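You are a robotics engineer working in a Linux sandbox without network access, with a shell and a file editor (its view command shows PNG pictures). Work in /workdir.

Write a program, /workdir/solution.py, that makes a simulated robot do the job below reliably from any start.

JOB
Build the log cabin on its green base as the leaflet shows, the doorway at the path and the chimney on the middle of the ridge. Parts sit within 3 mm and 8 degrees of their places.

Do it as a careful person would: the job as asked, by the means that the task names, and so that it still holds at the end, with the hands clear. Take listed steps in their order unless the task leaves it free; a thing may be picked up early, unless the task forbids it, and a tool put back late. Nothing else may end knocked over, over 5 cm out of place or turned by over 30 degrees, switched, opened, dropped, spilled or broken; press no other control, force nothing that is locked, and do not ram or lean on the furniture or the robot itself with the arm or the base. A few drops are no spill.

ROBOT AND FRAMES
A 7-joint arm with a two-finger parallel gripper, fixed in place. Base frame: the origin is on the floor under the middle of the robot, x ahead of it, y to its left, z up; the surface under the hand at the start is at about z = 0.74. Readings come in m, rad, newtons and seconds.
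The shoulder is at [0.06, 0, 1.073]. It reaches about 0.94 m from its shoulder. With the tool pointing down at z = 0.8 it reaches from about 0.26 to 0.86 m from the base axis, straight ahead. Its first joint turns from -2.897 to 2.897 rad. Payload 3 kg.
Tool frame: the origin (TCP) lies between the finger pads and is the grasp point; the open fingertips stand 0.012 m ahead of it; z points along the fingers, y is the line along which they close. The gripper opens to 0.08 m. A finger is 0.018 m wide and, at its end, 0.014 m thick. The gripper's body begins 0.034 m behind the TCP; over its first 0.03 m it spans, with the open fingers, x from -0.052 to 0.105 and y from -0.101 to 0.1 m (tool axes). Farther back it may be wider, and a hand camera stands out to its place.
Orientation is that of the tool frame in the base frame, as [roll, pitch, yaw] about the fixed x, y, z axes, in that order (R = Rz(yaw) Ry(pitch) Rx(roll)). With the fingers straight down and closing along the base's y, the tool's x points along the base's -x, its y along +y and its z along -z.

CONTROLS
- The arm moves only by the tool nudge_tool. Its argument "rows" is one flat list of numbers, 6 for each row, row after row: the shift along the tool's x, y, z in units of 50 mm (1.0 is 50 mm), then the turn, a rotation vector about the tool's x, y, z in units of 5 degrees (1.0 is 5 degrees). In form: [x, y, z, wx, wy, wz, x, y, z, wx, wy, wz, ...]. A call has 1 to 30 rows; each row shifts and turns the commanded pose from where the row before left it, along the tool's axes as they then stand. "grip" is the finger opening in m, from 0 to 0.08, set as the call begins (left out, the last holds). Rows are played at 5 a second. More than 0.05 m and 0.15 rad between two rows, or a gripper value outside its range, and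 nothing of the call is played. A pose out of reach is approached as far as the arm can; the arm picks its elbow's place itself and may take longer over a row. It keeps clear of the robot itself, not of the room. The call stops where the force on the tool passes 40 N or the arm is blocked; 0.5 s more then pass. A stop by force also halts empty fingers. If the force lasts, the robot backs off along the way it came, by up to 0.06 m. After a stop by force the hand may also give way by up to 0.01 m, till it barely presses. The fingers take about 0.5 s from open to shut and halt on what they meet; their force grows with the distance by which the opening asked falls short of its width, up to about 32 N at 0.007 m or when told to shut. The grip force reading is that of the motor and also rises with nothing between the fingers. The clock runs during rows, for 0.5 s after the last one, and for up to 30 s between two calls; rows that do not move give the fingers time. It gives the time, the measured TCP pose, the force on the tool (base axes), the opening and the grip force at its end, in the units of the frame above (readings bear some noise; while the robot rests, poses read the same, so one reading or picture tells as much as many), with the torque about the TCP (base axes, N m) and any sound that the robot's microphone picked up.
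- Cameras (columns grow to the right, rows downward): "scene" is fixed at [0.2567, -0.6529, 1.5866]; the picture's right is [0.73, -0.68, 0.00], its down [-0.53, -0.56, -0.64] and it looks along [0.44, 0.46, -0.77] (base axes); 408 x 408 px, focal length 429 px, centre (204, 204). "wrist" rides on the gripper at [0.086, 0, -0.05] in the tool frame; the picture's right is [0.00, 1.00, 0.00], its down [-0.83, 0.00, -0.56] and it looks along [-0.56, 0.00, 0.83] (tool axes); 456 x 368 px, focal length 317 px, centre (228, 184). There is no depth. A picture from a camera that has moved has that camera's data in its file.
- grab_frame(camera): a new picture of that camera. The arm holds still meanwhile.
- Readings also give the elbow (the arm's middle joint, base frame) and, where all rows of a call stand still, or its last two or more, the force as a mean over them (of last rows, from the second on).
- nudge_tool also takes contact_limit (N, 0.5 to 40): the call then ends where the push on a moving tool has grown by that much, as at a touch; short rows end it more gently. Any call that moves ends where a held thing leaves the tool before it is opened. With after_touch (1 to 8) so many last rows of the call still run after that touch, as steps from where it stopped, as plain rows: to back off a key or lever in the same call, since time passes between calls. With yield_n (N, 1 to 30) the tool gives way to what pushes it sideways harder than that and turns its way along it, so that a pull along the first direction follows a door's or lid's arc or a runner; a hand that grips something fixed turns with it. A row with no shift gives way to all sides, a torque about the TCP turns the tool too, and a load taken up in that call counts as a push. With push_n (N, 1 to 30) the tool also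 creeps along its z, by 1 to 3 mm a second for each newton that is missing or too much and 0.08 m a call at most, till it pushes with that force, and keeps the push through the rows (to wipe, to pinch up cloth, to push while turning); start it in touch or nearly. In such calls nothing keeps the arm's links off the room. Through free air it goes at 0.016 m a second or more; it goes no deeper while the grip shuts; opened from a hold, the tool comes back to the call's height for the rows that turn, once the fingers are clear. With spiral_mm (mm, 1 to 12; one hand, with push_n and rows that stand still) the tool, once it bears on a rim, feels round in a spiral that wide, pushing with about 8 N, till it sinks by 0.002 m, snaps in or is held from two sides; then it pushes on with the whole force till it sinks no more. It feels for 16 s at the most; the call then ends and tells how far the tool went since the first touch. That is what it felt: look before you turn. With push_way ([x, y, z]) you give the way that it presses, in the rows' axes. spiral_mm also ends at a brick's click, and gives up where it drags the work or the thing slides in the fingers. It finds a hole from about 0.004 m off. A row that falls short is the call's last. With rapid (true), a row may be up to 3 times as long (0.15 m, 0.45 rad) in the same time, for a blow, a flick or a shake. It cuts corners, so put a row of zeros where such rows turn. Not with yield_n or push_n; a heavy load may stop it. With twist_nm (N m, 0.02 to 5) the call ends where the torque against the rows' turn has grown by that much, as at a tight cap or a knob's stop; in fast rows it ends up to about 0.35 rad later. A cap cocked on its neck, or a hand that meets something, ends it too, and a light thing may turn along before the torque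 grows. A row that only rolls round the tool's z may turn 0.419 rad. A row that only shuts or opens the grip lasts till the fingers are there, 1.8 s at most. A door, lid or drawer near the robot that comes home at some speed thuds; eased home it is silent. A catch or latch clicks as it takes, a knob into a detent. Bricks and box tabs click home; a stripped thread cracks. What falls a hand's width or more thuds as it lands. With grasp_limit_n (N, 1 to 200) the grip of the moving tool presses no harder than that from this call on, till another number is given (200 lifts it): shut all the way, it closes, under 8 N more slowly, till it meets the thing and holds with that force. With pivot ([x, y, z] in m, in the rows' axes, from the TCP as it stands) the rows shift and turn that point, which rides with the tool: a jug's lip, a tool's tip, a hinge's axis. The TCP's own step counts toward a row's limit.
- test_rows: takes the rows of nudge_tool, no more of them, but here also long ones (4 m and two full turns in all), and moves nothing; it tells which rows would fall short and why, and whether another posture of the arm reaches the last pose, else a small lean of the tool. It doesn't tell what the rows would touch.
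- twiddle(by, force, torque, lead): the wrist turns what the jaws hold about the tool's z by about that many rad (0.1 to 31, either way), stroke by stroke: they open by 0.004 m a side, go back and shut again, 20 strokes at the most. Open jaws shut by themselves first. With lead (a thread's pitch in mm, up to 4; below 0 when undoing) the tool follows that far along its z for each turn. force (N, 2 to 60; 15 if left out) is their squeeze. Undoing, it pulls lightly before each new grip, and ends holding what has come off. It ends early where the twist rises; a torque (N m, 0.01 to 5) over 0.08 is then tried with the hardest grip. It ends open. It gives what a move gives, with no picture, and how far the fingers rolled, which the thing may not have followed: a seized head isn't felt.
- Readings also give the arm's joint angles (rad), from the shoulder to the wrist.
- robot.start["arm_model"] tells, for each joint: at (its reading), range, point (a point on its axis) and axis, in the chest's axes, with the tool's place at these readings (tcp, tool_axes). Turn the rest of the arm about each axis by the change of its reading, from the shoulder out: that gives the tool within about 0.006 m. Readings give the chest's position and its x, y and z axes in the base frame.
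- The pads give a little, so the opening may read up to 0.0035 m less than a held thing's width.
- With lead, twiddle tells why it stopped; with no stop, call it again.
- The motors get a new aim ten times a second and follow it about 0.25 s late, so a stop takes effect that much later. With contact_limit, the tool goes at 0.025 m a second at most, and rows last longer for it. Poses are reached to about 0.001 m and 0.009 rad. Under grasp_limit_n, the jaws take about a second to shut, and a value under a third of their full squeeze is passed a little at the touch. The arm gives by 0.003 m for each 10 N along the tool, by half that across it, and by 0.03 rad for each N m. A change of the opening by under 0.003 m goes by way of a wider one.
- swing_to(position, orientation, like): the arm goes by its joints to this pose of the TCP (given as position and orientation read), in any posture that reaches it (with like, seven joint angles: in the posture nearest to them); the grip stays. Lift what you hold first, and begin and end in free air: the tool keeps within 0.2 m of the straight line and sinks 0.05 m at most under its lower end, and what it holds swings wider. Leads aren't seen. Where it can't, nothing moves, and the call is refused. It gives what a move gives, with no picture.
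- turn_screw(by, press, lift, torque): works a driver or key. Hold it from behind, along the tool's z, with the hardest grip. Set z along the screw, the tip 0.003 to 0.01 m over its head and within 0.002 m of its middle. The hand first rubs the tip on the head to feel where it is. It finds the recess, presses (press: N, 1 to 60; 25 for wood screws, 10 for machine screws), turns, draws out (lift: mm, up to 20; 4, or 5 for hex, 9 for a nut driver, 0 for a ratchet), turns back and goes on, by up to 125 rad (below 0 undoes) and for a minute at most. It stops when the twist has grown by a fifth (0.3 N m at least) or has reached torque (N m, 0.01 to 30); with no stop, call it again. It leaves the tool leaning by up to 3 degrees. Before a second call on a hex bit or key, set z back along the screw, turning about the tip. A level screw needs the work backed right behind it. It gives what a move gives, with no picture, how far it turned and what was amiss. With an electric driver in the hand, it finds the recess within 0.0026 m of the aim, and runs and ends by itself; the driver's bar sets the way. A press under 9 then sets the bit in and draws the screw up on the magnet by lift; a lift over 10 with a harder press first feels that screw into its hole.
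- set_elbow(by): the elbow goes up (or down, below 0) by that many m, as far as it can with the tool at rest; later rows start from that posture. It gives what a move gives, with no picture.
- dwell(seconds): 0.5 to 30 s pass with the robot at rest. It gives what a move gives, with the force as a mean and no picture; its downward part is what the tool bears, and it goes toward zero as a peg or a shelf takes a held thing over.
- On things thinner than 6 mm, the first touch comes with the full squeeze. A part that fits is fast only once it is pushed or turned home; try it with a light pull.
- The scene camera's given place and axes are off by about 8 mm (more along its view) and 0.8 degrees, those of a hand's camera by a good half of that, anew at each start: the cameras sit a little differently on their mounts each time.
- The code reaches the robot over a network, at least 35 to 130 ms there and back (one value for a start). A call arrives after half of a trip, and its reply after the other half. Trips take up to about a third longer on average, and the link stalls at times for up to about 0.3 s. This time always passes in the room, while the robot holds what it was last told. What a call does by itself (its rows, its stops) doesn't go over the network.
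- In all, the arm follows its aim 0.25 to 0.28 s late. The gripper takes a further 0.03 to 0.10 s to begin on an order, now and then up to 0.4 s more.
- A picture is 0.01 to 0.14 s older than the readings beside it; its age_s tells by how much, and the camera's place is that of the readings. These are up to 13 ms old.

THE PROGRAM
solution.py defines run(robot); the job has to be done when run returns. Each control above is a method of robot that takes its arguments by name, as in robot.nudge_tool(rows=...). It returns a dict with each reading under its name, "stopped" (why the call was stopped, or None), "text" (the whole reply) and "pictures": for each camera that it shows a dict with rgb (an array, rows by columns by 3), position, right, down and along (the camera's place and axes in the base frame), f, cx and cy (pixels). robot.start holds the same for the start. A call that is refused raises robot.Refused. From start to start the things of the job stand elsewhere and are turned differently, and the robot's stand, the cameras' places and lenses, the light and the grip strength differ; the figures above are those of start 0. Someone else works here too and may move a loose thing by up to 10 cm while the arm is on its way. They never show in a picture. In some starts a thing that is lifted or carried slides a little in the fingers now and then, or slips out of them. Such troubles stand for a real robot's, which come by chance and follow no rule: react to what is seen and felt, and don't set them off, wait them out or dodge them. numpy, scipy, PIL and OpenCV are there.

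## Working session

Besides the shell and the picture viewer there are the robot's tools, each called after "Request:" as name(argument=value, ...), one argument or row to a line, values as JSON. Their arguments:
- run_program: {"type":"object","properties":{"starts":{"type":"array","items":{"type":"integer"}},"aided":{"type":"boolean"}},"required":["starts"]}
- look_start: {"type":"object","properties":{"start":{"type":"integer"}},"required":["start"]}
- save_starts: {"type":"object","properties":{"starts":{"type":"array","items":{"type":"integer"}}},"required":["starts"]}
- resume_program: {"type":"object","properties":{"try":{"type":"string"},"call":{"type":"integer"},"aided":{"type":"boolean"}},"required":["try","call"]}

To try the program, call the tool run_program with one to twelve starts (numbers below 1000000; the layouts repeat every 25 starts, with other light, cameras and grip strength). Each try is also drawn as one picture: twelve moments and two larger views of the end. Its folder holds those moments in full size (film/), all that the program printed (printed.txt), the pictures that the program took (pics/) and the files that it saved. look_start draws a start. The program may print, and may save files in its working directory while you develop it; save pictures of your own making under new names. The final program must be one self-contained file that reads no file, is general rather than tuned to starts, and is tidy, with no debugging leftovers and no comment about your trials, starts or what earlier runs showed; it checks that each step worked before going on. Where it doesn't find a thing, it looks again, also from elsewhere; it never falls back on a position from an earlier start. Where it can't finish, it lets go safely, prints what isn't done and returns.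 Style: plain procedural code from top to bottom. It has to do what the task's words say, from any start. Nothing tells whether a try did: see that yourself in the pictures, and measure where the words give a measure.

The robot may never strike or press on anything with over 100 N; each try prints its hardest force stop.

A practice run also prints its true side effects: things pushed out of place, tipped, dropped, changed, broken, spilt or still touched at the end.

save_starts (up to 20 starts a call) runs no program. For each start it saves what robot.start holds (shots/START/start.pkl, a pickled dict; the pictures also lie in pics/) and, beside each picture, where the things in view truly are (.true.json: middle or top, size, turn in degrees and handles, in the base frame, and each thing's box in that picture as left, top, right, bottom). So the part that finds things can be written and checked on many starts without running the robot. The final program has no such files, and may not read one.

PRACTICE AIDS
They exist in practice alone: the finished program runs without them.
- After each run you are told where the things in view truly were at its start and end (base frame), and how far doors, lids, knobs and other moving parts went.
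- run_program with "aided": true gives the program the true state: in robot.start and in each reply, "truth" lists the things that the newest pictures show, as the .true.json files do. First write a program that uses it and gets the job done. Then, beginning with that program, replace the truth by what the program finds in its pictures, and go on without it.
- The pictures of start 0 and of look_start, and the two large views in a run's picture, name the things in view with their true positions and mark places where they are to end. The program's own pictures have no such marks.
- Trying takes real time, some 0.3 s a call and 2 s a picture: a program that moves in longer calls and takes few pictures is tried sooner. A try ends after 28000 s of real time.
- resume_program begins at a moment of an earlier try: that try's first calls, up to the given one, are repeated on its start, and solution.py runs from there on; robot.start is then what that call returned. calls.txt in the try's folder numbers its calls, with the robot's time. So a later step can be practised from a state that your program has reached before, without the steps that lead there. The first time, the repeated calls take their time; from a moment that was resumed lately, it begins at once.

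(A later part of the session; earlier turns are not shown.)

```bash
cd /workdir && cat src/10_kit.py src/20_arm.py src/30_see.py
```

```text
"""Builds the toy log cabin on its green base, in the order of the leaflet.

Parts are found by fitting their outlines to pictures of the hand camera.
Poses are 4 x 4 matrices. Shapes are given in mm, everything else in m and rad.
"""
from itertools import compress, product

import cv2
import numpy as np
from scipy.optimize import linprog
from scipy.spatial.transform import Rotation

MM = 0.001
DEG = np.pi / 180


# ---------------------------------------------------------------- geometry

def shift(x=0.0, y=0.0, z=0.0):
    pose = np.eye(4)
    pose[:3, 3] = x, y, z
    return pose


def turn(x=0.0, y=0.0, z=0.0):
    pose = np.eye(4)
    pose[:3, :3] = cv2.Rodrigues(np.array([x, y, z], float))[0]
    return pose


def inverse(pose):
    back = np.eye(4)
    back[:3, :3] = pose[:3, :3].T
    back[:3, 3] = -pose[:3, 3] @ pose[:3, :3]
    return back


def apply(pose, points):
    return np.asarray(points) @ pose[:3, :3].T + pose[:3, 3]


def stepped(pose, step):
    """The pose after a shift and a turn (six numbers) in its own axes."""
    return pose @ shift(*step[:3]) @ turn(*step[3:])


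def step_between(first, second):
    relative = inverse(first) @ second
    return np.r_[relative[:3, 3], Rotation.from_matrix(relative[:3, :3]).as_rotvec()]


def gap_between(first, second):
    """Distance and angle between two poses."""
    step = step_between(first, second)
    return np.linalg.norm(step[:3]), np.linalg.norm(step[3:])


def heading(vector):
    return np.arctan2(vector[1], vector[0])


def wrap(angle, middle=0.0):
    return (angle - middle + np.pi) % (2 * np.pi) - np.pi + middle


def ramp(value, low, high):
    return np.clip((value - low) / (high - low), 0, 1)


def grid(*axes):
    return np.stack(np.meshgrid(*axes, indexing="ij"), -1).reshape(-1, len(axes))


def prism(polygon, axis, low, high, colour=None):
    """A convex solid: a polygon drawn out along one axis."""
    polygon = np.array(polygon, float)
    if cv2.contourArea(polygon.astype(np.float32), True) < 0:
        polygon = polygon[::-1]
    sides = np.roll(polygon, -1, 0) - polygon
    normals = np.insert(np.c_[sides[:, 1], -sides[:, 0]], axis, 0, 1)
    normals /= np.linalg.norm(normals, axis=1)[:, None]
    near, far = (np.insert(polygon, axis, end, 1) * MM for end in (low, high))
    along = np.eye(3)[axis]
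    edges = []
    for i in range(len(polygon)):
        edges += [(near[i], far[i], normals[i - 1], normals[i]),
                  (near[i - 1], near[i], normals[i - 1], -along),
                  (far[i - 1], far[i], normals[i - 1], along)]
    planes = np.vstack([np.c_[normals, (normals * near).sum(1)],
                        np.r_[-along, -low * MM], np.r_[along, high * MM]])
    return {"planes": planes, "edges": np.array(edges), "corners": np.vstack([near, far]),
            "colour": colour}


def box(x0, x1, y0, y1, z0, z1, colour=None):
    return prism([(y0, z0), (y1, z0), (y1, z1), (y0, z1)], 0, min(x0, x1), max(x0, x1), colour)


def outside(solid, points):
    """How far points lie outside a solid (below zero: inside)."""
    return (points @ solid["planes"][:, :3].T - solid["planes"][:, 3]).max(1)


def first_hit(solids, eye, points):
    """Where the rays from the eye meet the solids; 1 is at the points themselves."""
    first = np.full(len(points), np.inf)
    for solid in solids:
        normals, offsets = solid["planes"][:, :3], solid["planes"][:, 3]
        slope = normals @ (points - eye).T + 1e-15
        meet = (offsets - normals @ eye)[:, None] / slope
        enter = np.where(slope < 0, meet, 0).max(0)
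        leave = np.where(slope > 0, meet, np.inf).min(0)
        first = np.where(enter < leave, np.minimum(first, enter), first)
    return first


# ---------------------------------------------------------------- the kit

COURSE = 9.7        # rise from one layer of logs to the next
HALF_LONG = 71      # from the cabin's middle to an end wall
HALF_WIDE = 40      # from the cabin's middle to a side wall
LAWN = 24           # height of the base
BOARD = 8.8         # height of the boards that the parts are laid out on
APEX = 42.6         # height of a gable
EAVE = 58.4         # from a gable's middle to the lip that holds the roof
RIDGE = 101.9       # from the lawn to where the undersides of the roof meet
SLOPE = 30.4 * DEG


def rounded(half, bottom, top, radius):
    """Cross-section of a log."""
    centres = [(half - radius, top - radius), (radius - half, top - radius),
               (radius - half, bottom + radius), (half - radius, bottom + radius)]
    return np.array([(y + radius * np.cos(a), z + radius * np.sin(a))
                     for k, (y, z) in enumerate(centres)
                     for a in (k + np.linspace(0, 1, 4)) * np.pi / 2])


def log_solids(half, notches, y=0, sill=False):
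    section = rounded(7.2, -9.55, 9.55, 2.8)
    if sill:
        section = np.vstack([section[:8], [(-7.2, 0), (7.2, 0)]])
    cuts = [0.5 - half] + [x + side for x in notches for side in (-8.5, 8.5)] + [half - 0.5]
    thick = [prism(section + (y, 0), 0, a, b, "wood") for a, b in zip(cuts[::2], cuts[1::2])]
    return thick + [box(a, b, y - 7.2, y + 7.2, 0 if sill else -4.5, 4.5, "wood")
                    for a, b in zip(cuts[1::2], cuts[2::2])]


def gable_solids():
    def top(x):
        return x, APEX - abs(x) * np.tan(SLOPE)

    wing = [[(31.8, 4.7), (48.4, 4.7), top(48.4), top(31.8)],
            [(48.4, 0), (EAVE, 0), top(EAVE), top(48.4)],
            [(EAVE, 0), (65.8, 0), (65.8, 9.5), (60.4, 12.6), top(EAVE)]]
    polygons = [[(-31.8, 0), (31.8, 0), top(31.8), top(0), top(-31.8)]]
    polygons += [np.array(polygon) * (side, 1) for polygon in wing for side in (-1, 1)]
    return [prism(np.array(polygon) - (0, APEX / 2), 1, -7.1, 7.1, "red") for polygon in polygons]


def make_shape(solids, hull, flips):
    """Solids with points along their edges, a coarser hull, and the half turns that keep them alike."""
    samples, colours = [], []
    for solid in solids:
        for start, end, normal_a, normal_b in solid["edges"]:
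            length = np.linalg.norm(end - start)
            count = int(np.clip(round(length / (2 * MM)), 1, 8 + length / (6 * MM)))
            points = start + (end - start) * (np.arange(count)[:, None] + 0.5) / count
            for other in solids:
                if other is not solid:
                    points = points[outside(other, points) > (0.1 * MM if other["colour"] == solid["colour"] else -0.1 * MM)]
            samples += [(point, (end - start) / length, normal_a, normal_b) for point in points]
            colours += [solid["colour"]] * len(points)
    corners = np.vstack([solid["corners"] for solid in hull])
    return {"solids": solids, "hull": hull, "samples": np.array(samples),
            "colours": np.array(colours), "corners": corners,
            "radius": np.linalg.norm(corners, axis=1).max(),
            "alike": [np.eye(4)] + [turn(*np.pi * np.eye(3)[axis]) for axis in flips]}


def log_shape(half, notches):
    return make_shape(log_solids(half, notches), [box(-half, half, -7, 7, -9.5, 9.5)], (0, 1, 2))


# Each part has its origin in the middle, x along its length (the chimney: along its groove)
# and z up. The base has it on the lawn under the cabin's middle, with the path towards -x,
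# the leaflet in the middle of its foot, with x pointing away from the reader, and the
# workbench that stands to the right of the table has it on the table's edge.
SHAPES = {
    "side log": log_shape(90, (-HALF_LONG, HALF_LONG)),
    "end log": log_shape(59, (-HALF_WIDE, HALF_WIDE)),
    "door log": log_shape(21, (0,)),
    "gable": make_shape(
        gable_solids(),
        [prism([(-66, -21.3), (66, -21.3), (66, -10), (0, 21.3), (-66, -10)], 1, -7, 7)], (2,)),
    "roof panel": make_shape(
        [box(-101.7, 101.7, -32.3, 32.3, -5.5, -1.5, "green"),
         prism(rounded(6.4, -1.5, 11.6, 2.9), 0, -94.6, 94.6, "wood"),
         box(50, 61, -17.5, 17.5, -11.5, -5.5, "wood"),
         box(-61, -50, -17.5, 17.5, -11.5, -5.5, "wood")],
        [box(-102, 102, -32.5, 32.5, -5.5, -1.5), box(-95, 95, -6.5, 6.5, -1.5, 11.5),
         box(50, 61, -17.5, 17.5, -11.5, -5.5), box(-61, -50, -17.5, 17.5, -11.5, -5.5)], (2,)),
    "chimney": make_shape(
        [box(-13.4, 13.4, -15.1, 15.1, 16.7, 21.5, "grey")]
        + [prism([(0, -13.4), (y, -21.5), (y, 16.7), (0, 16.7)], 0, -11.9, 11.9, "grey")
           for y in (-13.9, 13.9)],
        [box(-13.5, 13.5, -15.2, 15.2, 16.7, 21.5), box(-12, 12, -14, 14, -21.5, 16.7)], (2,)),
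    "base": make_shape(
        [box(-149, 119.2, -84.2, 84.2, -LAWN, 0, "lawn"), box(-148.5, -79, -17, 17, -1, 0.2, "path")]
        + log_solids(90, (-HALF_LONG, HALF_LONG), -HALF_WIDE, sill=True)
        + log_solids(90, (-HALF_LONG, HALF_LONG), HALF_WIDE, sill=True),
        [box(-150, 120, -85, 85, -LAWN, 0), box(-90, 90, -47, -33, 0, 9.5),
         box(-90, 90, 33, 47, 0, 9.5)], ()),
    "leaflet": make_shape(
        [prism([(0, 0), (2, 0), (150, 259), (148, 260)], 1, -210, 210, "paper")],
        [prism([(0, 0), (190, 0), (152, 260), (148, 260)], 1, -210, 210)], ()),
    "site": make_shape([], [box(-92, 92, -62, 62, 0, 150)], ()),
    "workbench": make_shape([], [box(-900, 400, -600, -2, -20, 136), box(-900, 400, -600, -50, 0, 700)], ()),
}

# The ways in which a part may lie, the upright one first.
UPRIGHT, ON_SIDE, ON_END, OVERTURNED = np.eye(4), turn(x=np.pi / 2), turn(y=np.pi / 2), turn(x=np.pi)
LIES = {
    "side log": [UPRIGHT, ON_SIDE],
    "end log": [UPRIGHT, ON_SIDE],
    "door log": [UPRIGHT, ON_SIDE, ON_END],
    "gable": [turn(x=angle * DEG) for angle in (0, 35, -35, 60, -60, 90, -90)],
    "roof panel": [turn(x=angle * DEG) for angle in (0, 145, -145, 180)],
    "chimney": [UPRIGHT, OVERTURNED, turn(x=88 * DEG), turn(y=88 * DEG)],
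}


def make_thing(kind, pose):
    return {"kind": kind, "shape": SHAPES[kind], "pose": pose, "doubted": False}


def others(things, ignore):
    return [thing for thing in things if thing is not ignore]


def hulls(things):
    return [(thing["shape"]["hull"], thing["pose"]) for thing in things]


def building_steps():
    """The leaflet's steps: each part with its pose on the base."""
    def across(x, y, z):
        return shift(x * MM, y * MM, z * MM) @ turn(z=np.pi / 2)

    steps = []
    for layer in (1, 3, 5):
        z = layer * COURSE
        if layer < 5:
            steps += [("door log", across(-HALF_LONG, y, z)) for y in (-HALF_WIDE, HALF_WIDE)]
        else:
            steps += [("end log", across(-HALF_LONG, 0, z))]
        steps += [("end log", across(HALF_LONG, 0, z))]
        steps += [("side log", shift(0, y * MM, (z + COURSE) * MM)) for y in (-HALF_WIDE, HALF_WIDE)]
    steps += [("gable", across(x, 0, 6 * COURSE + APEX / 2)) for x in (HALF_LONG, -HALF_LONG)]
    ridge = shift(z=RIDGE * MM)
    down_slope = EAVE / np.cos(SLOPE) - 32.3
    steps += [("roof panel", ridge @ turn(x=-side * SLOPE) @ shift(0, side * down_slope * MM, 5.5 * MM))
              for side in (1, -1)]
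    return steps + [("chimney", ridge @ shift(z=(4 / np.cos(SLOPE) + 13.4) * MM))]


STEPS = building_steps()
# ---------------------------------------------------------------- the arm

UPPER_ARM, FOREARM, WRIST_OFFSET, HAND_LENGTH = 0.327, 0.393, 0.088, 0.207
DOWN = np.diag([-1.0, 1.0, -1.0, 1.0])
TIP = 12 * MM       # from the grasp point to the fingertips
WIDE_OPEN = 0.08
SAG = 25 * MM       # room for a carried part to slide down and tip in the fingers


def hand_body_points():
    """Points on the palm, the cameras and the wrist, in the tool frame."""
    palm = [(x, y, min(-34, 11 - abs(y) / 2)) for x in (-20, 0, 20) for y in np.linspace(-101, 101, 21)]
    flanks = grid((-30, 30), np.linspace(-103, 103, 9), (-60, -85, -112))
    camera = [(x, y, z) for x, z in ((35, -34), (52, -34), (70, -36), (88, -44), (106, -59), (106, -88))
              for y in (-16, 0, 16)]
    bracket = [(x, y, z) for x, z in ((-36, -36), (-53, -45), (-53, -70)) for y in (-36, -18, 0, 18, 36)]
    wrist = [(55 * np.cos(a), 55 * np.sin(a), z)
             for a in np.arange(12) * np.pi / 6 for z in (-130, -180, -230, -290)]
    return np.vstack([palm, flanks, camera, bracket, wrist]) * MM


HAND_BODY = hand_body_points()
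FINGER_GRID = grid((-9, -3, 3, 9), (0, 0.5, 1), (12, 6, 0, -10, -22)) * (MM, 1, MM)


def finger_points(opening):
    points = FINGER_GRID.copy()
    points[:, 1] = opening / 2 + points[:, 1] * (14 * MM + 0.26 * (TIP - points[:, 2]))
    return np.vstack([points, points * (1, -1, 1)])


def finger_solids(opening):
    """The fingers, a little enlarged, for masking them out of pictures."""
    inner = opening / MM / 2 - 0.8
    section = np.array([(inner, 13.5), (inner + 16, 13.5), (inner + 22, -6), (inner + 40, -40), (inner, -40)])
    return [prism(section * (side, 1), 0, -11.5, 11.5) for side in (-1, 1)]


def tool_pose(reading):
    pose = shift(*reading["position"])
    pose[:3, :3] = Rotation.from_euler("xyz", reading["orientation"]).as_matrix()
    return pose


def arm_posture(world, poses):
    """For one tool pose or many: the distance from shoulder to wrist, the hand's turn away from the arm's plane,
    its lean away from the robot, and its bend down from the forearm."""
    x, y, z, place = (poses[..., :3, k] for k in range(4))
    arm = place - HAND_LENGTH * z - world["shoulder"]
    out = arm - (arm * z).sum(-1, keepdims=True) * z
    wrist = arm - WRIST_OFFSET * out / np.linalg.norm(out, axis=-1, keepdims=True)
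    stretch = np.linalg.norm(wrist, axis=-1)
    twist = wrap(np.arctan2(-(out * y).sum(-1), -(out * x).sum(-1)), 45 * DEG)
    outward = np.arcsin(np.clip((z * place)[..., :2].sum(-1) / np.linalg.norm(place[..., :2], axis=-1), -1, 1))
    corner = np.arccos(np.minimum((stretch ** 2 + FOREARM ** 2 - UPPER_ARM ** 2) / (2 * stretch * FOREARM), 1))
    return stretch, twist, outward, 78 * DEG + np.arcsin(wrist[..., 2] / stretch) - corner - outward


def reachable(world, poses):
    stretch, twist, outward, bend = arm_posture(world, poses)
    return (stretch > 0.235) & (stretch < 0.708) & (abs(twist - 45 * DEG) < 149 * DEG) & (outward > -0.58) & (bend > -0.45)


def clearance(world, points, ignore=None):
    """Least distance from points to the table, the walls and the things around."""
    least = points[:, 2].min() - world["table"]
    in_room = apply(inverse(world["leaflet"]["pose"]), points)
    least = min(least, 0.53 - in_room[:, 1].max(), 0.2 - in_room[:, 0].max())
    low, high = points.min(0), points.max(0)
    for thing in [world["workbench"], world["leaflet"], world["base"]] + world["boards"] + world["loose"] + world["built"]:
        shape = thing["shape"]
        corners = apply(thing["pose"], shape["corners"])
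        if thing is not ignore and max((corners.min(0) - high).max(), (low - corners.max(0)).max()) < least:
            local = apply(inverse(thing["pose"]), points)
            least = min([least] + [outside(solid, local).min() for solid in shape["hull"]])
    return least


def hand_points(world, opening):
< truncated lines 347-499 >
...---------- pictures

def chroma(rgb):
    """Red over green, green over blue and brightness, all as logarithms."""
    logs = cv2.GaussianBlur(np.log(rgb.astype(np.float32) + 4), (0, 0), 0.8)
    return logs[..., 0] - logs[..., 1], logs[..., 1] - logs[..., 2], logs.mean(2)


def colour_cast(pictures):
    """The tint of the grey things in these pictures."""
    red, yellow, light = np.hstack([np.reshape(chroma(rgb), (3, -1))[:, ::7] for rgb in pictures])
    tints = np.c_[red, yellow][(light > 3.8) & (light < 5.3)]
    cast = np.array([0.0, 0.06])
    for radius in (0.2, 0.12, 0.06):
        near = tints[np.linalg.norm(tints - cast, axis=1) < radius]
        if len(near):
            cast = np.median(near, axis=0)
    return cast


def colour_maps(rgb, cast):
    """For each colour of the kit, how well each pixel matches it (0 to 1)."""
    red, yellow, light = chroma(rgb)
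    vivid = np.interp(light, (2.3, 2.9, 3.5, 4.0, 4.6, 5.05, 5.4), (0.6, 0.85, 1.1, 1.05, 0.9, 0.66, 0.42))
    faded = np.interp(light, (5.0, 5.55), (1, 0.3))
    red, yellow = (red - cast[0] * faded) / vivid, (yellow - cast[1] * faded) / vivid
    hue = np.arctan2(yellow, red) / DEG
    strength = np.hypot(red, yellow)
    lawn = ramp(strength, 0.25, 0.42) * ramp(hue, 92, 101) * ramp(hue, 128, 120)
    grey = ramp(strength, 0.24, 0.14)
    dark = ramp(light, 3.45, 2.75)
    maps = {"wood": ramp(red + 0.13 * dark, 0.33, 0.5) * np.maximum(ramp(hue, 20, 30) * ramp(red, 0.95, 0.8), ramp(light, 3.4, 3.1)),
            "red": ramp(red, 0.45, 0.8) * ramp(hue, 32, 24),
            "green": ramp(-red, 0.25, 0.5) * ramp(abs(hue), 118, 128),
            "board": ramp(red, 0.1, 0.16) * ramp(red, 0.4, 0.32) * ramp(yellow, 0.42, 0.34),
            "bare": ramp(red - 0.25 * ramp(yellow, 0.3, 0.5), -0.06, -0.02) * ramp(light, 2.9, 3.1),
            "lawn": lawn, "path": 1 - lawn, "grey": grey, "paper": grey}
    return {name: image.astype(np.float16) for name, image in maps.items()}


def make_view(picture, cast):
    camera = shift(*picture["position"])
    axes = np.c_[picture["right"], picture["down"], picture["along"]]
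    camera[:3, :3] = Rotation.from_matrix(axes).as_matrix()
    rgb = np.asarray(picture["rgb"])
    smooth = cv2.GaussianBlur(rgb.astype(np.float32), (0, 0), 0.6)
    light = np.log(smooth.mean(2) + 15)
    return {"rgb": rgb, "smooth": smooth, "light": light, "maps": colour_maps(rgb, cast),
            "slopes": np.dstack([cv2.Sobel(light, -1, 1, 0), cv2.Sobel(light, -1, 0, 1)]) / 8,
            "nominal": camera, "camera": camera, "f": picture["f"],
            "centre": np.array([picture["cx"], picture["cy"]]) - 0.5, "fingers": []}


def snap(world):
    """A picture of the hand camera, with the camera's true place."""
    view = make_view(world["robot"].grab_frame(camera="wrist")["pictures"]["wrist"], world["cast"])
    view["camera"] = view["nominal"] @ world["mount"]
    view["tool"] = world["tool"]
    view["fingers"] = [(finger_solids(world["reading"]["gripper_width"]), world["tool"])]
    return view


def project(view, points):
    local = apply(inverse(view["camera"]), points)
    return local[:, :2] / np.maximum(local[:, 2:], MM) * view["f"] + view["centre"]


def unproject(view, pixels, height):
    """The points at this height that the pixels show."""
    rays = np.c_[(pixels - view["centre"]) / view["f"], np.ones(len(pixels))] @ view["camera"][:3, :3].T
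    eye = view["camera"][:3, 3]
    return eye + rays * (height - eye[2]) / np.minimum(rays[:, 2:], -0.01)


def pick_pixels(image, pixels):
    """Image values at a table (rows by columns by 2) of pixels."""
    return cv2.remap(np.float32(image), np.float32(pixels), None, cv2.INTER_LINEAR, borderMode=cv2.BORDER_REPLICATE)


def in_sight(view, points, hiders=()):
    """Which points are in the picture and not behind the fingers or the hiders (solids, pose)."""
    pixels = project(view, points)
    seen = (pixels > 3).all(1) & (pixels < np.array(view["rgb"].shape[1::-1]) - 4).all(1)
    for solids, pose in view["fingers"] + list(hiders):
        back = inverse(pose)
        seen[seen] = first_hit(solids, apply(back, view["camera"][:3, 3]), apply(back, points[seen])) > 0.997
    return seen


def unexplained(view, hiders):
    """A mask of the pixels that show none of the hiders."""
    mask = np.ones(view["rgb"].shape[:2], np.uint8)
    for solids, pose in hiders:
        for solid in solids:
            pixels = np.clip(project(view, apply(pose, solid["corners"])), -30000, 30000)
            cv2.fillConvexPoly(mask, cv2.convexHull(np.round(pixels).astype(np.int32)), 0)
    return cv2.erode(mask, np.ones((5, 5)))


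def viewpoint(world, target, distance, yaw, tilt):
    """The free tool pose nearest to one from which the camera looks at the target as asked."""
    lens = world["lens"]
    slant = np.arccos(lens[2, 2])
    choices = grid(np.arange(-180, 180, 15) * DEG, np.arange(4, 62, 6) * DEG, (1, 1.25, 1.6, 2.2))
    costs = abs(choices[:, 0]) / (30 * DEG) + abs(choices[:, 1] - tilt) / (15 * DEG) + 4 * choices[:, 2]
    for swing, lean, farther in choices[np.argsort(costs)]:
        pose = turn(z=yaw + swing) @ turn(y=slant - lean) @ DOWN
        pose = shift(*target - apply(pose @ lens, (0, 0, distance * farther))) @ pose
        if reachable(world, pose) and clearance(world, apply(pose, hand_points(world, WIDE_OPEN))) > 25 * MM:
            return pose
    return None


def look(world, target, distance, yaw, tilt):
    """A picture of the target, looking along yaw and tilted from straight down."""
    pose = viewpoint(world, target, distance, yaw, tilt)
    if pose is not None:
        travel(world, pose, grip=WIDE_OPEN)
    return snap(world)


# ---------------------------------------------------------------- fitting outlines

def outline(shape, pose, view, hiders=()):
    """The shape's edge samples that the view shows: indices, pixels, normals, and which are on its rim."""
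    points, tangents, normals_a, normals_b = shape["samples"].transpose(1, 0, 2)
    eye = apply(inverse(pose), view["camera"][:3, 3])
    facing_a, facing_b = (((eye - points) * normals).sum(1) > 0 for normals in (normals_a, normals_b))
    crease = facing_a & facing_b & ((normals_a * normals_b).sum(1) < 0.6)
    outward = normals_a + normals_b
    index = np.nonzero((facing_a != facing_b) | crease)[0]
    index = index[first_hit(shape["solids"], eye, points[index] + 0.1 * MM * outward[index]) > 0.995]
    index = index[in_sight(view, apply(pose, points[index]), hiders)]
    pixels = project(view, apply(pose, points[index]))
    along = project(view, apply(pose, points[index] + 0.1 * MM * tangents[index])) - pixels
    away = project(view, apply(pose, points[index] + 0.1 * MM * outward[index])) - pixels
    normals = along[:, ::-1] * (1, -1) / (np.linalg.norm(along, axis=1)[:, None] + 1e-12)
    normals *= np.where((normals * away).sum(1) < 0, -1, 1)[:, None]
    sideways = normals @ (inverse(pose) @ view["camera"])[:3, :2].T
    beyond = points[index] + sideways * np.linalg.norm(points[index] - eye, axis=1)[:, None] * 1.2 / view["f"]
    rim = np.zeros(len(index), bool)
    for colour in set(shape["colours"][index]):
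        own = shape["colours"][index] == colour
        rim[own] = np.isinf(first_hit([s for s in shape["solids"] if s["colour"] == colour], eye, beyond[own]))
    return index, pixels, normals, rim


def find_edges(shape, pose, view, reach, hiders=()):
    """For each sample of the outline, the likeliest edge within reach (in pixels; close up, in half millimetres)."""
    index, pixels, normals, rim = outline(shape, pose, view, hiders)
    if reach > 4:
        index, pixels, normals, rim = index[rim], pixels[rim], normals[rim], rim[rim]
    if len(index) == 0:
        return None
    distances = np.linalg.norm(apply(pose, shape["samples"][index, 0]) - view["camera"][:3, 3], axis=1)
    strides = normals * np.maximum(0.5 * MM * view["f"] / distances, 1)[:, None]
    offsets = np.arange(-reach - 2.5, reach + 2.6, 0.5)
    lines = pixels[:, None] + strides[:, None] * offsets[:, None]
    beside = strides[:, None, ::-1] * (1, -1)
    shade = sum(pick_pixels(view["smooth"], lines + k * beside) for k in (-1, 0, 1)) / 3
    match = np.zeros(lines.shape[:2])
    for colour in set(shape["colours"][index]):
        own = shape["colours"][index] == colour
        match[own] = pick_pixels(view["maps"][colour], lines[own])
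    jump = np.linalg.norm(shade[:, 5:-3] - shade[:, 3:-5], axis=2)
    before, here, after = jump[:, :-2], jump[:, 1:-1], jump[:, 2:]
    contrast = here / (shade[:, 5:-5].mean(2) + 25)
    inside = np.maximum(match[:, 2:-8], match[:, :-10])
    beyond = np.minimum(match[:, 8:-2], match[:, 10:]) * np.where(shape["colours"][index] == "grey", 0.6, 1)[:, None]
    leaving = np.clip(inside - beyond, 0, 1) * rim[:, None]
    trust = ramp(contrast, 0.015, 0.08) * (0.05 + 0.25 * inside + leaving) * ((here >= before) & (here > after))
    offsets = offsets[5:-5]
    best = np.arange(len(index)), np.argmax(trust * np.sqrt(here) * np.exp(-(offsets / reach) ** 2), 1)
    bend = np.minimum(before - 2 * here + after, -1e-6)[best]
    found = offsets[best[1]] + np.clip(0.25 * (before - after)[best] / bend, -0.25, 0.25)
    return {"points": shape["samples"][index, 0], "pixels": pixels + strides * found[:, None],
            "normals": normals, "trust": np.minimum(trust[best], 1), "offsets": found, "rim": rim,
            "inside": inside[:, len(offsets) // 2], "contrast": contrast[best], "index": index}


def edge_errors(edges, pose, view):
    """Pixel errors of the edges, and their slopes for steps of the thing and of the camera."""
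    relative = inverse(view["camera"]) @ pose
    local = apply(relative, edges["points"])
    flat = local[:, :2] / local[:, 2:]
    errors = ((flat * view["f"] + view["centre"] - edges["pixels"]) * edges["normals"]).sum(1)
    pull = np.c_[edges["normals"], -(flat * edges["normals"]).sum(1)] * view["f"] / local[:, 2:]
    own = pull @ relative[:3, :3]
    return errors, np.c_[own, np.cross(edges["points"], own)], -np.c_[pull, np.cross(local, pull)]


def leeway(x, y, z, about_x, about_y, about_z, axes=np.eye(4)):
    """Stiffness that holds a fit near its guess, given the play (mm, degrees) along these axes."""
    both = np.kron(np.eye(2), axes[:3, :3])
    return both @ np.diag(np.r_[np.array([x, y, z]) * MM, np.array([about_x, about_y, about_z]) * DEG] ** -2.0) @ both.T


def fit(shape, guess, views, reaches, stiffness, hiders=()):
    """The pose near the guess that lays the shape's outline on the edges in the views."""
    pose = guess
    for reach in reaches:
        found = [(find_edges(shape, pose, view, reach, hiders), view) for view in views]
        for _ in range(3):
            matrix, vector = stiffness.copy(), stiffness @ step_between(guess, pose)
            for edges, view in found:
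                if edges:
                    errors, slopes, _ = edge_errors(edges, pose, view)
                    weights = edges["trust"] / (1 + (errors / (0.3 * reach)) ** 2) / reach ** 2
                    matrix += slopes.T @ (slopes * weights[:, None])
                    vector += slopes.T @ (errors * weights)
            pose = stepped(pose, -np.linalg.solve(matrix, vector))
    return pose


def scan(shape, pose, views, steps, hiders=()):
    """The score and the pose of that shift which lays the shape's outline along the most edges."""
    marks = [np.zeros((len(steps), 20))]
    for view in views:
        index, _, normals, _ = outline(shape, pose, view, hiders)
        if len(index):
            points = apply(pose, shape["samples"][index, 0]) + steps[:, None]
            slope = pick_pixels(view["slopes"], project(view, points.reshape(-1, 3)).reshape(len(steps), -1, 2))
            across, along = (abs((slope * way).sum(2)) for way in (normals, normals[:, ::-1] * (1, -1)))
            marks.append(np.sqrt(ramp(across - 1.5 * along, 0.005, 0.12)))
    scores = np.hstack(marks).mean(1) - 2 * np.linalg.norm(steps, axis=1) ** 2
    return scores.max(), shift(*steps[np.argmax(scores)]) @ pose


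def fit_closely(shape, guess, views, reaches, stiffness, hiders=()):
    """A fit that also sorts out the closely spaced edges across the part. Gives its score and pose."""
    pose = fit(shape, guess, views, reaches, stiffness, hiders)
    shifted = scan(shape, pose, views, np.outer(np.linspace(-6, 6, 41) * MM, pose[:3, 0]), hiders)[1]
    poses = [pose, fit(shape, shifted, views, (4, 3, 2), stiffness, hiders)]
    scores = [agreement(shape, pose, views, hiders) for pose in poses]
    return max(scores), poses[np.argmax(scores - np.array([0, 0.02]))]


def fit_mount(world, views, reaches):
    """Fits the base's pose and the camera's seat on the hand to the views, both at once."""
    base = world["base"]
    for reach in reaches:
        found = [(find_edges(SHAPES["base"], base["pose"], view, reach), view) for view in views]
        for _ in range(4):
            level = shift(*base["pose"][:3, 3]) @ turn(z=heading(base["pose"][:3, 0]))
            matrix = np.zeros((12, 12))
            matrix[:6, :6], matrix[6:, 6:] = leeway(50, 50, 50, 0.01, 0.01, 20), leeway(2, 2, 2, 0.3, 0.3, 0.3)
            vector = matrix @ np.r_[step_between(level, base["pose"]), step_between(np.eye(4), world["mount"])]
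            for edges, view in found:
                if edges:
                    errors, *slopes = edge_errors(edges, base["pose"], view)
                    slopes = np.hstack(slopes)
                    weights = edges["trust"] / (1 + (errors / (0.25 * reach)) ** 2)
                    matrix += slopes.T @ (slopes * weights[:, None])
                    vector += slopes.T @ (errors * weights)
            step = -np.linalg.solve(matrix, vector)
            base["pose"], world["mount"] = stepped(base["pose"], step[:6]), stepped(world["mount"], step[6:])
            for view in views:
                view["camera"] = view["nominal"] @ world["mount"]


def agreement(shape, pose, views, hiders=()):
    """How well (0 to 1) the shape fits: its rim has to bound its colour, its outline to lie on edges along each axis."""
    bounding, sharp = np.full((2, 2, 6), [[0], [1e-6]])
    for view in views:
        edges = find_edges(shape, pose, view, 2, hiders)
        if edges:
            sides = edges["normals"] @ (inverse(pose) @ view["camera"])[:3, :2].T
            shares = np.maximum(np.c_[sides, -sides], 0) ** 4
            close = np.exp(-(edges["offsets"] / 1.3) ** 2)
            bounding += [ramp(edges["trust"], 0.1, 0.6) * close * edges["rim"], edges["rim"]] @ shares
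            sharp += [ramp(edges["contrast"], 0.03, 0.1) * np.sqrt(close), np.ones(len(close))] @ shares
    counts = np.sqrt(bounding[1])
    by_colour = (bounding[0] / bounding[1]) @ counts / max(counts.sum(), 8)
    marks, weights = sharp[:, :3] + sharp[:, 3:]
    by_edges = np.min((marks + 0.7) / (weights + 1))
    return min(by_colour, np.sqrt(by_colour * by_edges))
```

```bash
cd /workdir && sed -n 75,240p src/20_arm.py; cat src/40_base.py src/55_survey.py
```

```text
            least = min([least] + [outside(solid, local).min() for solid in shape["hull"]])
    return least


def hand_points(world, opening):
    """Points on the hand and on the part that it holds, in the tool frame."""
    points = [HAND_BODY, finger_points(opening)]
    if world["held"]:
        load = apply(world["hold"], world["held"]["shape"]["samples"][::5, 0])
        points += [load, load - SAG * world["aim"][2, :3]]
    return np.vstack(points)


def play(world, path, **options):
    """Moves the tool through the poses, one a row. Tells whether it went all the way."""
    path = [pose for a, b in zip([world["aim"]] + path, path) for pose in straight(a, b, 0.049, 0.148)]
    for first in range(0, len(path), 30):
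        poses = [world["aim"]] + path[first:first + 30]
        steps = np.array([step_between(a, b) for a, b in zip(poses, poses[1:])])
        rows = steps / np.repeat([0.05, 5 * DEG], 3)
        reading = world["robot"].nudge_tool(rows=rows.round(6).ravel().tolist(), **options)
        world.update(reading=reading, tool=tool_pose(reading), aim=poses[-1])
        distance, angle = gap_between(world["tool"], world["aim"])
        log("   FORCE", reading["clock"], reading["stopped"], reading["wrist_force"], world["tool"][:3, 3] / MM) if reading["stopped"] and "changed by" not in reading["stopped"] and "left" not in reading["stopped"] else 0
        if reading["stopped"] or distance > 8 * MM or angle > 3 * DEG:
            world["aim"] = world["tool"]
            return False
    return True


def straight(start, goal, pace=0.03, angle=0.1):
    """Poses along a straight line, at most one pace and one angle apart."""
    step = step_between(start, goal)
    count = int(max(np.linalg.norm(step[:3]) / pace, np.linalg.norm(step[3:]) / angle)) + 1
    return [stepped(start, step * (k + 1) / count) for k in range(count)]


def polar(pose):
    """A tool pose as bearing, radius, height, turn about the vertical and lean (two numbers)."""
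    lean = np.cross((0, 0, -1), pose[:3, 2])
    lean *= np.arccos(np.clip(-pose[2, 2], -1, 1)) / max(np.linalg.norm(lean), 1e-9)
    bearing = heading(pose[:3, 3])
    yaw = wrap(heading(-(turn(*-lean) @ pose)[:3, 0]), bearing + 45 * DEG)
    return np.array([bearing, np.hypot(*pose[:2, 3]), pose[2, 3], yaw, lean[0], lean[1]])


def sweep(start, goal):
    """Poses on an arc round the robot. The wrist turns the way its joint allows, and only while the hand leans little."""
    ends = [polar(start), polar(goal)]
    raised = [np.r_[end[:4], end[4:] / max(np.linalg.norm(end[4:]) / (32 * DEG), 1)] for end in ends]
    path = []
    for first, last in zip(ends[:1] + raised, raised + ends[1:]):
        change = last - first
        way = np.linalg.norm([change[0] * max(first[1], last[1]), change[1], change[2]])
        count = np.ceil(max(way / 0.045, (abs(change[3]) + np.linalg.norm(change[4:])) / 0.14))
        for bearing, radius, z, yaw, lean_x, lean_y in np.linspace(first, last, int(count) + 1)[1:]:
            path.append(shift(radius * np.cos(bearing), radius * np.sin(bearing), z)
                        @ turn(lean_x, lean_y) @ turn(z=yaw) @ DOWN)
    return path or [goal]


def drawn_in(world, pose):
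    """The pose, moved towards or away from the robot as far as the arm's length asks for."""
    outward = pose[:2, 3] / np.linalg.norm(pose[:2, 3])
    for _ in range(60):
        stretch = arm_posture(world, pose)[0]
        if 0.23 < stretch < 0.711:
            break
        pose = shift(*outward * np.sign(0.5 - stretch) * 3 * MM) @ pose
    return pose


def route(world, goal, opening):
    """The lowest way to the goal that keeps the hand and its load clear."""
    start = world["aim"]
    points = hand_points(world, max(opening, world["reading"]["gripper_width"]))
    floor = world["table"] + (0 if world["held"] else 44) * MM
    best, best_room = None, -np.inf
    for height in start[2, 3] + np.arange(0, 0.3, 0.015):
        up, over = (drawn_in(world, shift(z=max(0, height - pose[2, 3])) @ pose) for pose in (start, goal))
        across = [drawn_in(world, pose) for pose in sweep(up, over)]
        checks = [apply(pose, points) for a, b in zip([up] + across, across) for pose in straight(a, b, 0.016)]
        room = min(min(clearance(world, check), check[:, 2].min() - floor) for check in checks)
        if room > best_room + MM:
            best, best_room = straight(start, up) + [up] + across + [over] + straight(over, goal), room
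        if room > 14 * MM:
            break
    return best


def take_reading(world, reading):
    world.update(reading=reading, tool=tool_pose(reading), aim=tool_pose(reading))


def shoulder_twist(world):
    return abs(world["reading"]["joint angles"][0] - heading(world["tool"][:3, 3]))


def wound_up(world):
    """Whether the shoulder or the wrist has turned over, which brings it near its limits."""
    return shoulder_twist(world) > 1.5 or abs(world["reading"]["joint angles"][4]) > 2.1


def unwind(world):
    """Brings the arm, high over the table, back into a posture with the elbow up."""
    bearing = heading(world["base"]["pose"][:3, 3])
    rest = turn(z=bearing) @ shift(0.5, 0, world["table"] + 0.38) @ DOWN
    above = shift(z=(rest - world["aim"])[2, 3]) @ world["aim"]
    play(world, [drawn_in(world, pose) for pose in straight(world["aim"], above)])
    play(world, route(world, rest, 0))
    if world["tool"][2, 3] > rest[2, 3] - 0.12:
        try:
            take_reading(world, world["robot"].set_elbow(by=0.2))
            take_reading(world, world["robot"].swing_to(
                position=rest[:3, 3].tolist(), orientation=Rotation.from_matrix(rest[:3, :3]).as_euler("xyz").tolist(),
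                like=[bearing, 0, 0, 2.2, 0, 1.2, -0.8]))
        except world["robot"].Refused:
            log("   REFUSED swing", np.array(world["reading"]["joint angles"]))
            print("The arm keeps its posture.")
    log("   unwound", np.array(world["reading"]["joint angles"]))


def travel(world, goal, **options):
    """Goes to the goal with the elbow up, unwinding the arm where that is needed. Tells whether it got there."""
    for second_time in (False, True):
        if second_time or wound_up(world):
            unwind(world)
        elif shoulder_twist(world) > 0.5 and not world["held"]:
            log("   elbow", np.array(world["reading"]["joint angles"]), world["tool"][:3, 3] / MM, world["reading"]["clock"], quiet=True)
            take_reading(world, world["robot"].set_elbow(by=0.1))
            log("   elbow", np.array(world["reading"]["joint angles"]), world["tool"][:3, 3] / MM, world["reading"]["clock"], quiet=True)
        arrived = play(world, route(world, goal, options.get("grip", 0)), **options)
        log("   SHORT", np.array(world["reading"]["joint angles"]), world["tool"][:3, 3] / MM, (world["reading"]["stopped"] or "")[:40], quiet=arrived)
        if world["reading"]["stopped"] or arrived and not wound_up(world):
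            break
    return arrived


def steer(world, goal, points, tolerance):
    """Corrects the aim until these points of the tool frame stand where the goal puts them."""
    for _ in range(8):
        errors = (apply(world["tool"], points) - apply(goal, points)) * (1, 1, 0.5)
        if np.linalg.norm(errors, axis=1).max() < tolerance:
            break
        if not play(world, [stepped(world["aim"], 0.6 * step_between(world["tool"], goal))]):
            return False
    return True


def slide(world, way, pace, **options):
    """Shifts the aim in a straight line."""
    return play(world, straight(world["aim"], shift(*way) @ world["aim"], pace), **options)


def set_grip(world, opening):
    play(world, [world["aim"]] * 4, grip=opening)
    return world["reading"]["gripper_width"]
# ---------------------------------------------------------------- the base and the leaflet

def spot_base(view, height):
    """The two rough poses of the base that fit its lawn in the view, the one with the path in place first."""
    lawn = cv2.morphologyEx((view["maps"]["lawn"] > 0.5).astype(np.uint8), cv2.MORPH_OPEN, np.ones((3, 3)))
    contours = cv2.findContours(lawn, cv2.RETR_EXTERNAL, cv2.CHAIN_APPROX_NONE)[0]
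    for contour in sorted(contours, key=cv2.contourArea, reverse=True)[:3]:
        points = unproject(view, contour[:, 0].astype(float), height)
        (x, y), sides, angle = cv2.minAreaRect((points[:, :2] / MM).astype(np.float32))
        if 235 < max(sides) < 330 and 140 < min(sides) < 225:
            yaw = angle * DEG + (np.pi / 2 if sides[1] > sides[0] else 0)
            poses = [shift(x * MM, y * MM, height) @ turn(z=yaw + flip) @ shift(15 * MM) for flip in (0, np.pi)]
            path = grid(np.arange(-135, -90, 5), (-8, 0, 8), (0,)) * MM
            return sorted(poses, key=lambda pose: pick_pixels(lawn, project(view, apply(pose, path))[None]).mean())
    return []


def move_base(world, pose):
    """Notes a new pose of the base, with all that stands on it."""
    change = pose @ inverse(world["base"]["pose"])
    for thing in [world["base"]] + world["built"]:
        thing["pose"] = change @ thing["pose"]


def fit_base(world, views, reaches):
    move_base(world, fit(SHAPES["base"], world["base"]["pose"], views, reaches,
                         leeway(30, 30, 0.001, 0.0001, 0.0001, 10), hulls(world["built"] + world["loose"])))


def base_misfit(world, view, hiders=()):
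    """The share of the well-lit lawn in the view that is not where the base's noted pose puts it."""
    lawn = SHAPES["base"]["hull"][:1], world["base"]["pose"]
    rest = SHAPES["base"]["solids"][1:], world["base"]["pose"]
    free = unexplained(view, view["fingers"] + list(hiders) + hulls([world["leaflet"]] + world["loose"]))
    covered = (unexplained(view, [lawn]) == 1) | (unexplained(view, [rest] + hulls(world["built"])) == 0)
    lit = view["light"] > np.percentile(view["light"], 80) - 0.7
    on, off = (cv2.erode(mask.astype(np.uint8) & free, np.ones((13, 13))) & lit for mask in (~covered, covered))
    lacking, stray = (cv2.morphologyEx(mask & (view["maps"][colour] > 0.5), cv2.MORPH_OPEN, np.ones((5, 5)))
                      for mask, colour in ((on, "bare"), (off, "lawn")))
    return (lacking.sum() + stray.sum()) / (on.sum() + stray.sum() + 1000)


def new_world(robot):
    start = robot.start
    tool = tool_pose(start)
    picture = start["pictures"]["wrist"]
    cast = colour_cast([picture["rgb"]])
    return {"robot": robot, "reading": start, "tool": tool, "aim": tool, "table": 0.74,
            "shoulder": np.add(start["chest position"], start["arm_model"]["point"][1]),
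            "cast": cast, "lens": inverse(tool) @ make_view(picture, cast)["camera"], "mount": np.eye(4),
            "base": make_thing("base", shift(0.7, 0, 0.74 + LAWN * MM)),
            "leaflet": make_thing("leaflet", shift(0.85, 0, 0.74)),
            "workbench": make_thing("workbench", shift(0.85, -0.54, 0.74)),
            "boards": [], "loose": [], "built": [], "held": None, "hold": None, "failed": [], "doubt": None}


def fit_leaflet(world, views, ahead, sideways):
    """Finds the leaflet's pose as the one whose rim has bright paper inside it."""
    shape, pose = SHAPES["leaflet"], world["leaflet"]["pose"]
    for span in (1, 0.15):
        steps = span * grid(np.arange(-ahead, ahead + 1, 3) * MM, np.arange(-sideways, sideways + 1, 4) * MM,
                            np.arange(-12, 13) * DEG)
        cos, sin = np.cos(steps[:, 2:]), np.sin(steps[:, 2:])
        scores = np.zeros(len(steps))
        for view in views:
            index, _, normals, rim = outline(shape, pose, view, [(SHAPES["base"]["hull"], world["base"]["pose"])])
            if rim.any():
                (x, y, z), normals = shape["samples"][index[rim][::4], 0].T, normals[rim][::4]
                points = np.stack([steps[:, :1] + cos * x - sin * y, steps[:, 1:2] + sin * x + cos * y, 0 * cos + z], -1)
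                pixels = project(view, apply(pose, points.reshape(-1, 3))).reshape(len(steps), -1, 2)
                light = np.log(view["smooth"].min(2) + 10)
                inner = np.minimum(*[pick_pixels(light, pixels - k * normals) for k in (2, 4)])
                outer = np.maximum(*[pick_pixels(light, pixels + k * normals) for k in (2, 6)])
                scores += ramp(inner - outer, 0.02, 0.2).sum(1)
        x, y, yaw = steps[np.argmax(scores)]
        pose = pose @ shift(x, y) @ turn(z=yaw)
    world["leaflet"]["pose"] = pose
def gone(world, part, views):
    """Whether the views show that the loose part is no longer where it was."""
    hiders = hulls(neighbours(world, part["shape"], part["pose"][:3, 3], part))
    points = apply(part["pose"], part["shape"]["samples"][::9, 0])
    showing = [view for view in views if in_sight(view, points, hiders).mean() > 0.7]
    if not showing:
        return False
    score, pose = best_fit(world, part["kind"], [part["pose"]], showing, (4, 2), part)
    log("   gone", part["kind"], part["pose"][:3, 3] / MM, round(score, 2), quiet=score > 0.4 and gap_between(part["pose"], pose)[0] < 3 * MM)
    return score < 0.4 or gap_between(part["pose"], pose)[0] > 3 * MM


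def find_parts(world, views):
    """Brings the loose parts up to date. Missing ones are sought on the table, where they were last, and on the cabin."""
    lost = [part for part in world["loose"] if part["doubted"] or gone(world, part, views)]
    for part in lost:
        forget(world, part)
    lost += [make_thing(kind, world["base"]["pose"] @ place) for kind, place in STEPS[len(world["built"]):][:1]]
    for height in [10 * MM] + [place[2, 3] + 17 * MM for _, place in STEPS[:len(world["built"])][-1:]]:
        plan = make_plan(world, views, height, [world["workbench"]])
        for kind in ("roof panel", "gable", "side log", "end log", "door log"):
            if missing(world, kind):
                find_coloured(world, views, plan, kind)
        if missing(world, "chimney"):
            find_chimney(world, views, plan)
        for part in lost:
            if missing(world, part["kind"]):
                guesses = [part["pose"], shift(z=4.5 * MM) @ part["pose"]]
                note_part(world, part["kind"], *best_fit(world, part["kind"], guesses, views, (8, 5, 3, 2)))
        if all_found(world):
            return


def forget(world, part):
    for pile in ("loose", "built"):
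        world[pile] = others(world[pile], part)


def all_found(world):
    return not any(missing(world, kind) for kind in LIES)


def survey(world, yaw, distance):
    """Pictures of the whole table."""
    room = world["leaflet"]["pose"]
    places = ((-0.1, 0.14), (-0.1, 0.38), (-0.24, 0.28), (-0.4, 0.38), (-0.4, 0.14), (-0.4, -0.14),
              (-0.4, -0.42), (-0.24, -0.34), (-0.1, -0.42), (-0.1, -0.14))
    return [look(world, apply(room, (x, y, 0)), distance, heading(room[:3, 0]) + yaw, 14 * DEG) for x, y in places]


def search(world, place):
    """Takes stock of the parts round the place, and looks farther afield as long as any is missing."""
    place = np.r_[place[:2], world["table"]]
    views = []
    for yaw, distance in ((0, 0.3), (80, 0.32), (160, 0.36), (-70, 0.4)):
        views.append(look(world, place, distance, heading(place) + yaw * DEG, 16 * DEG))
        debug(world, "search", views[-1])
        if len(views) > 1:
            find_parts(world, views)
            if all_found(world):
                return
    for yaw, distance in ((70, 0.3), (-20, 0.34)):
        if not all_found(world):
            find_parts(world, survey(world, yaw * DEG, distance))
```

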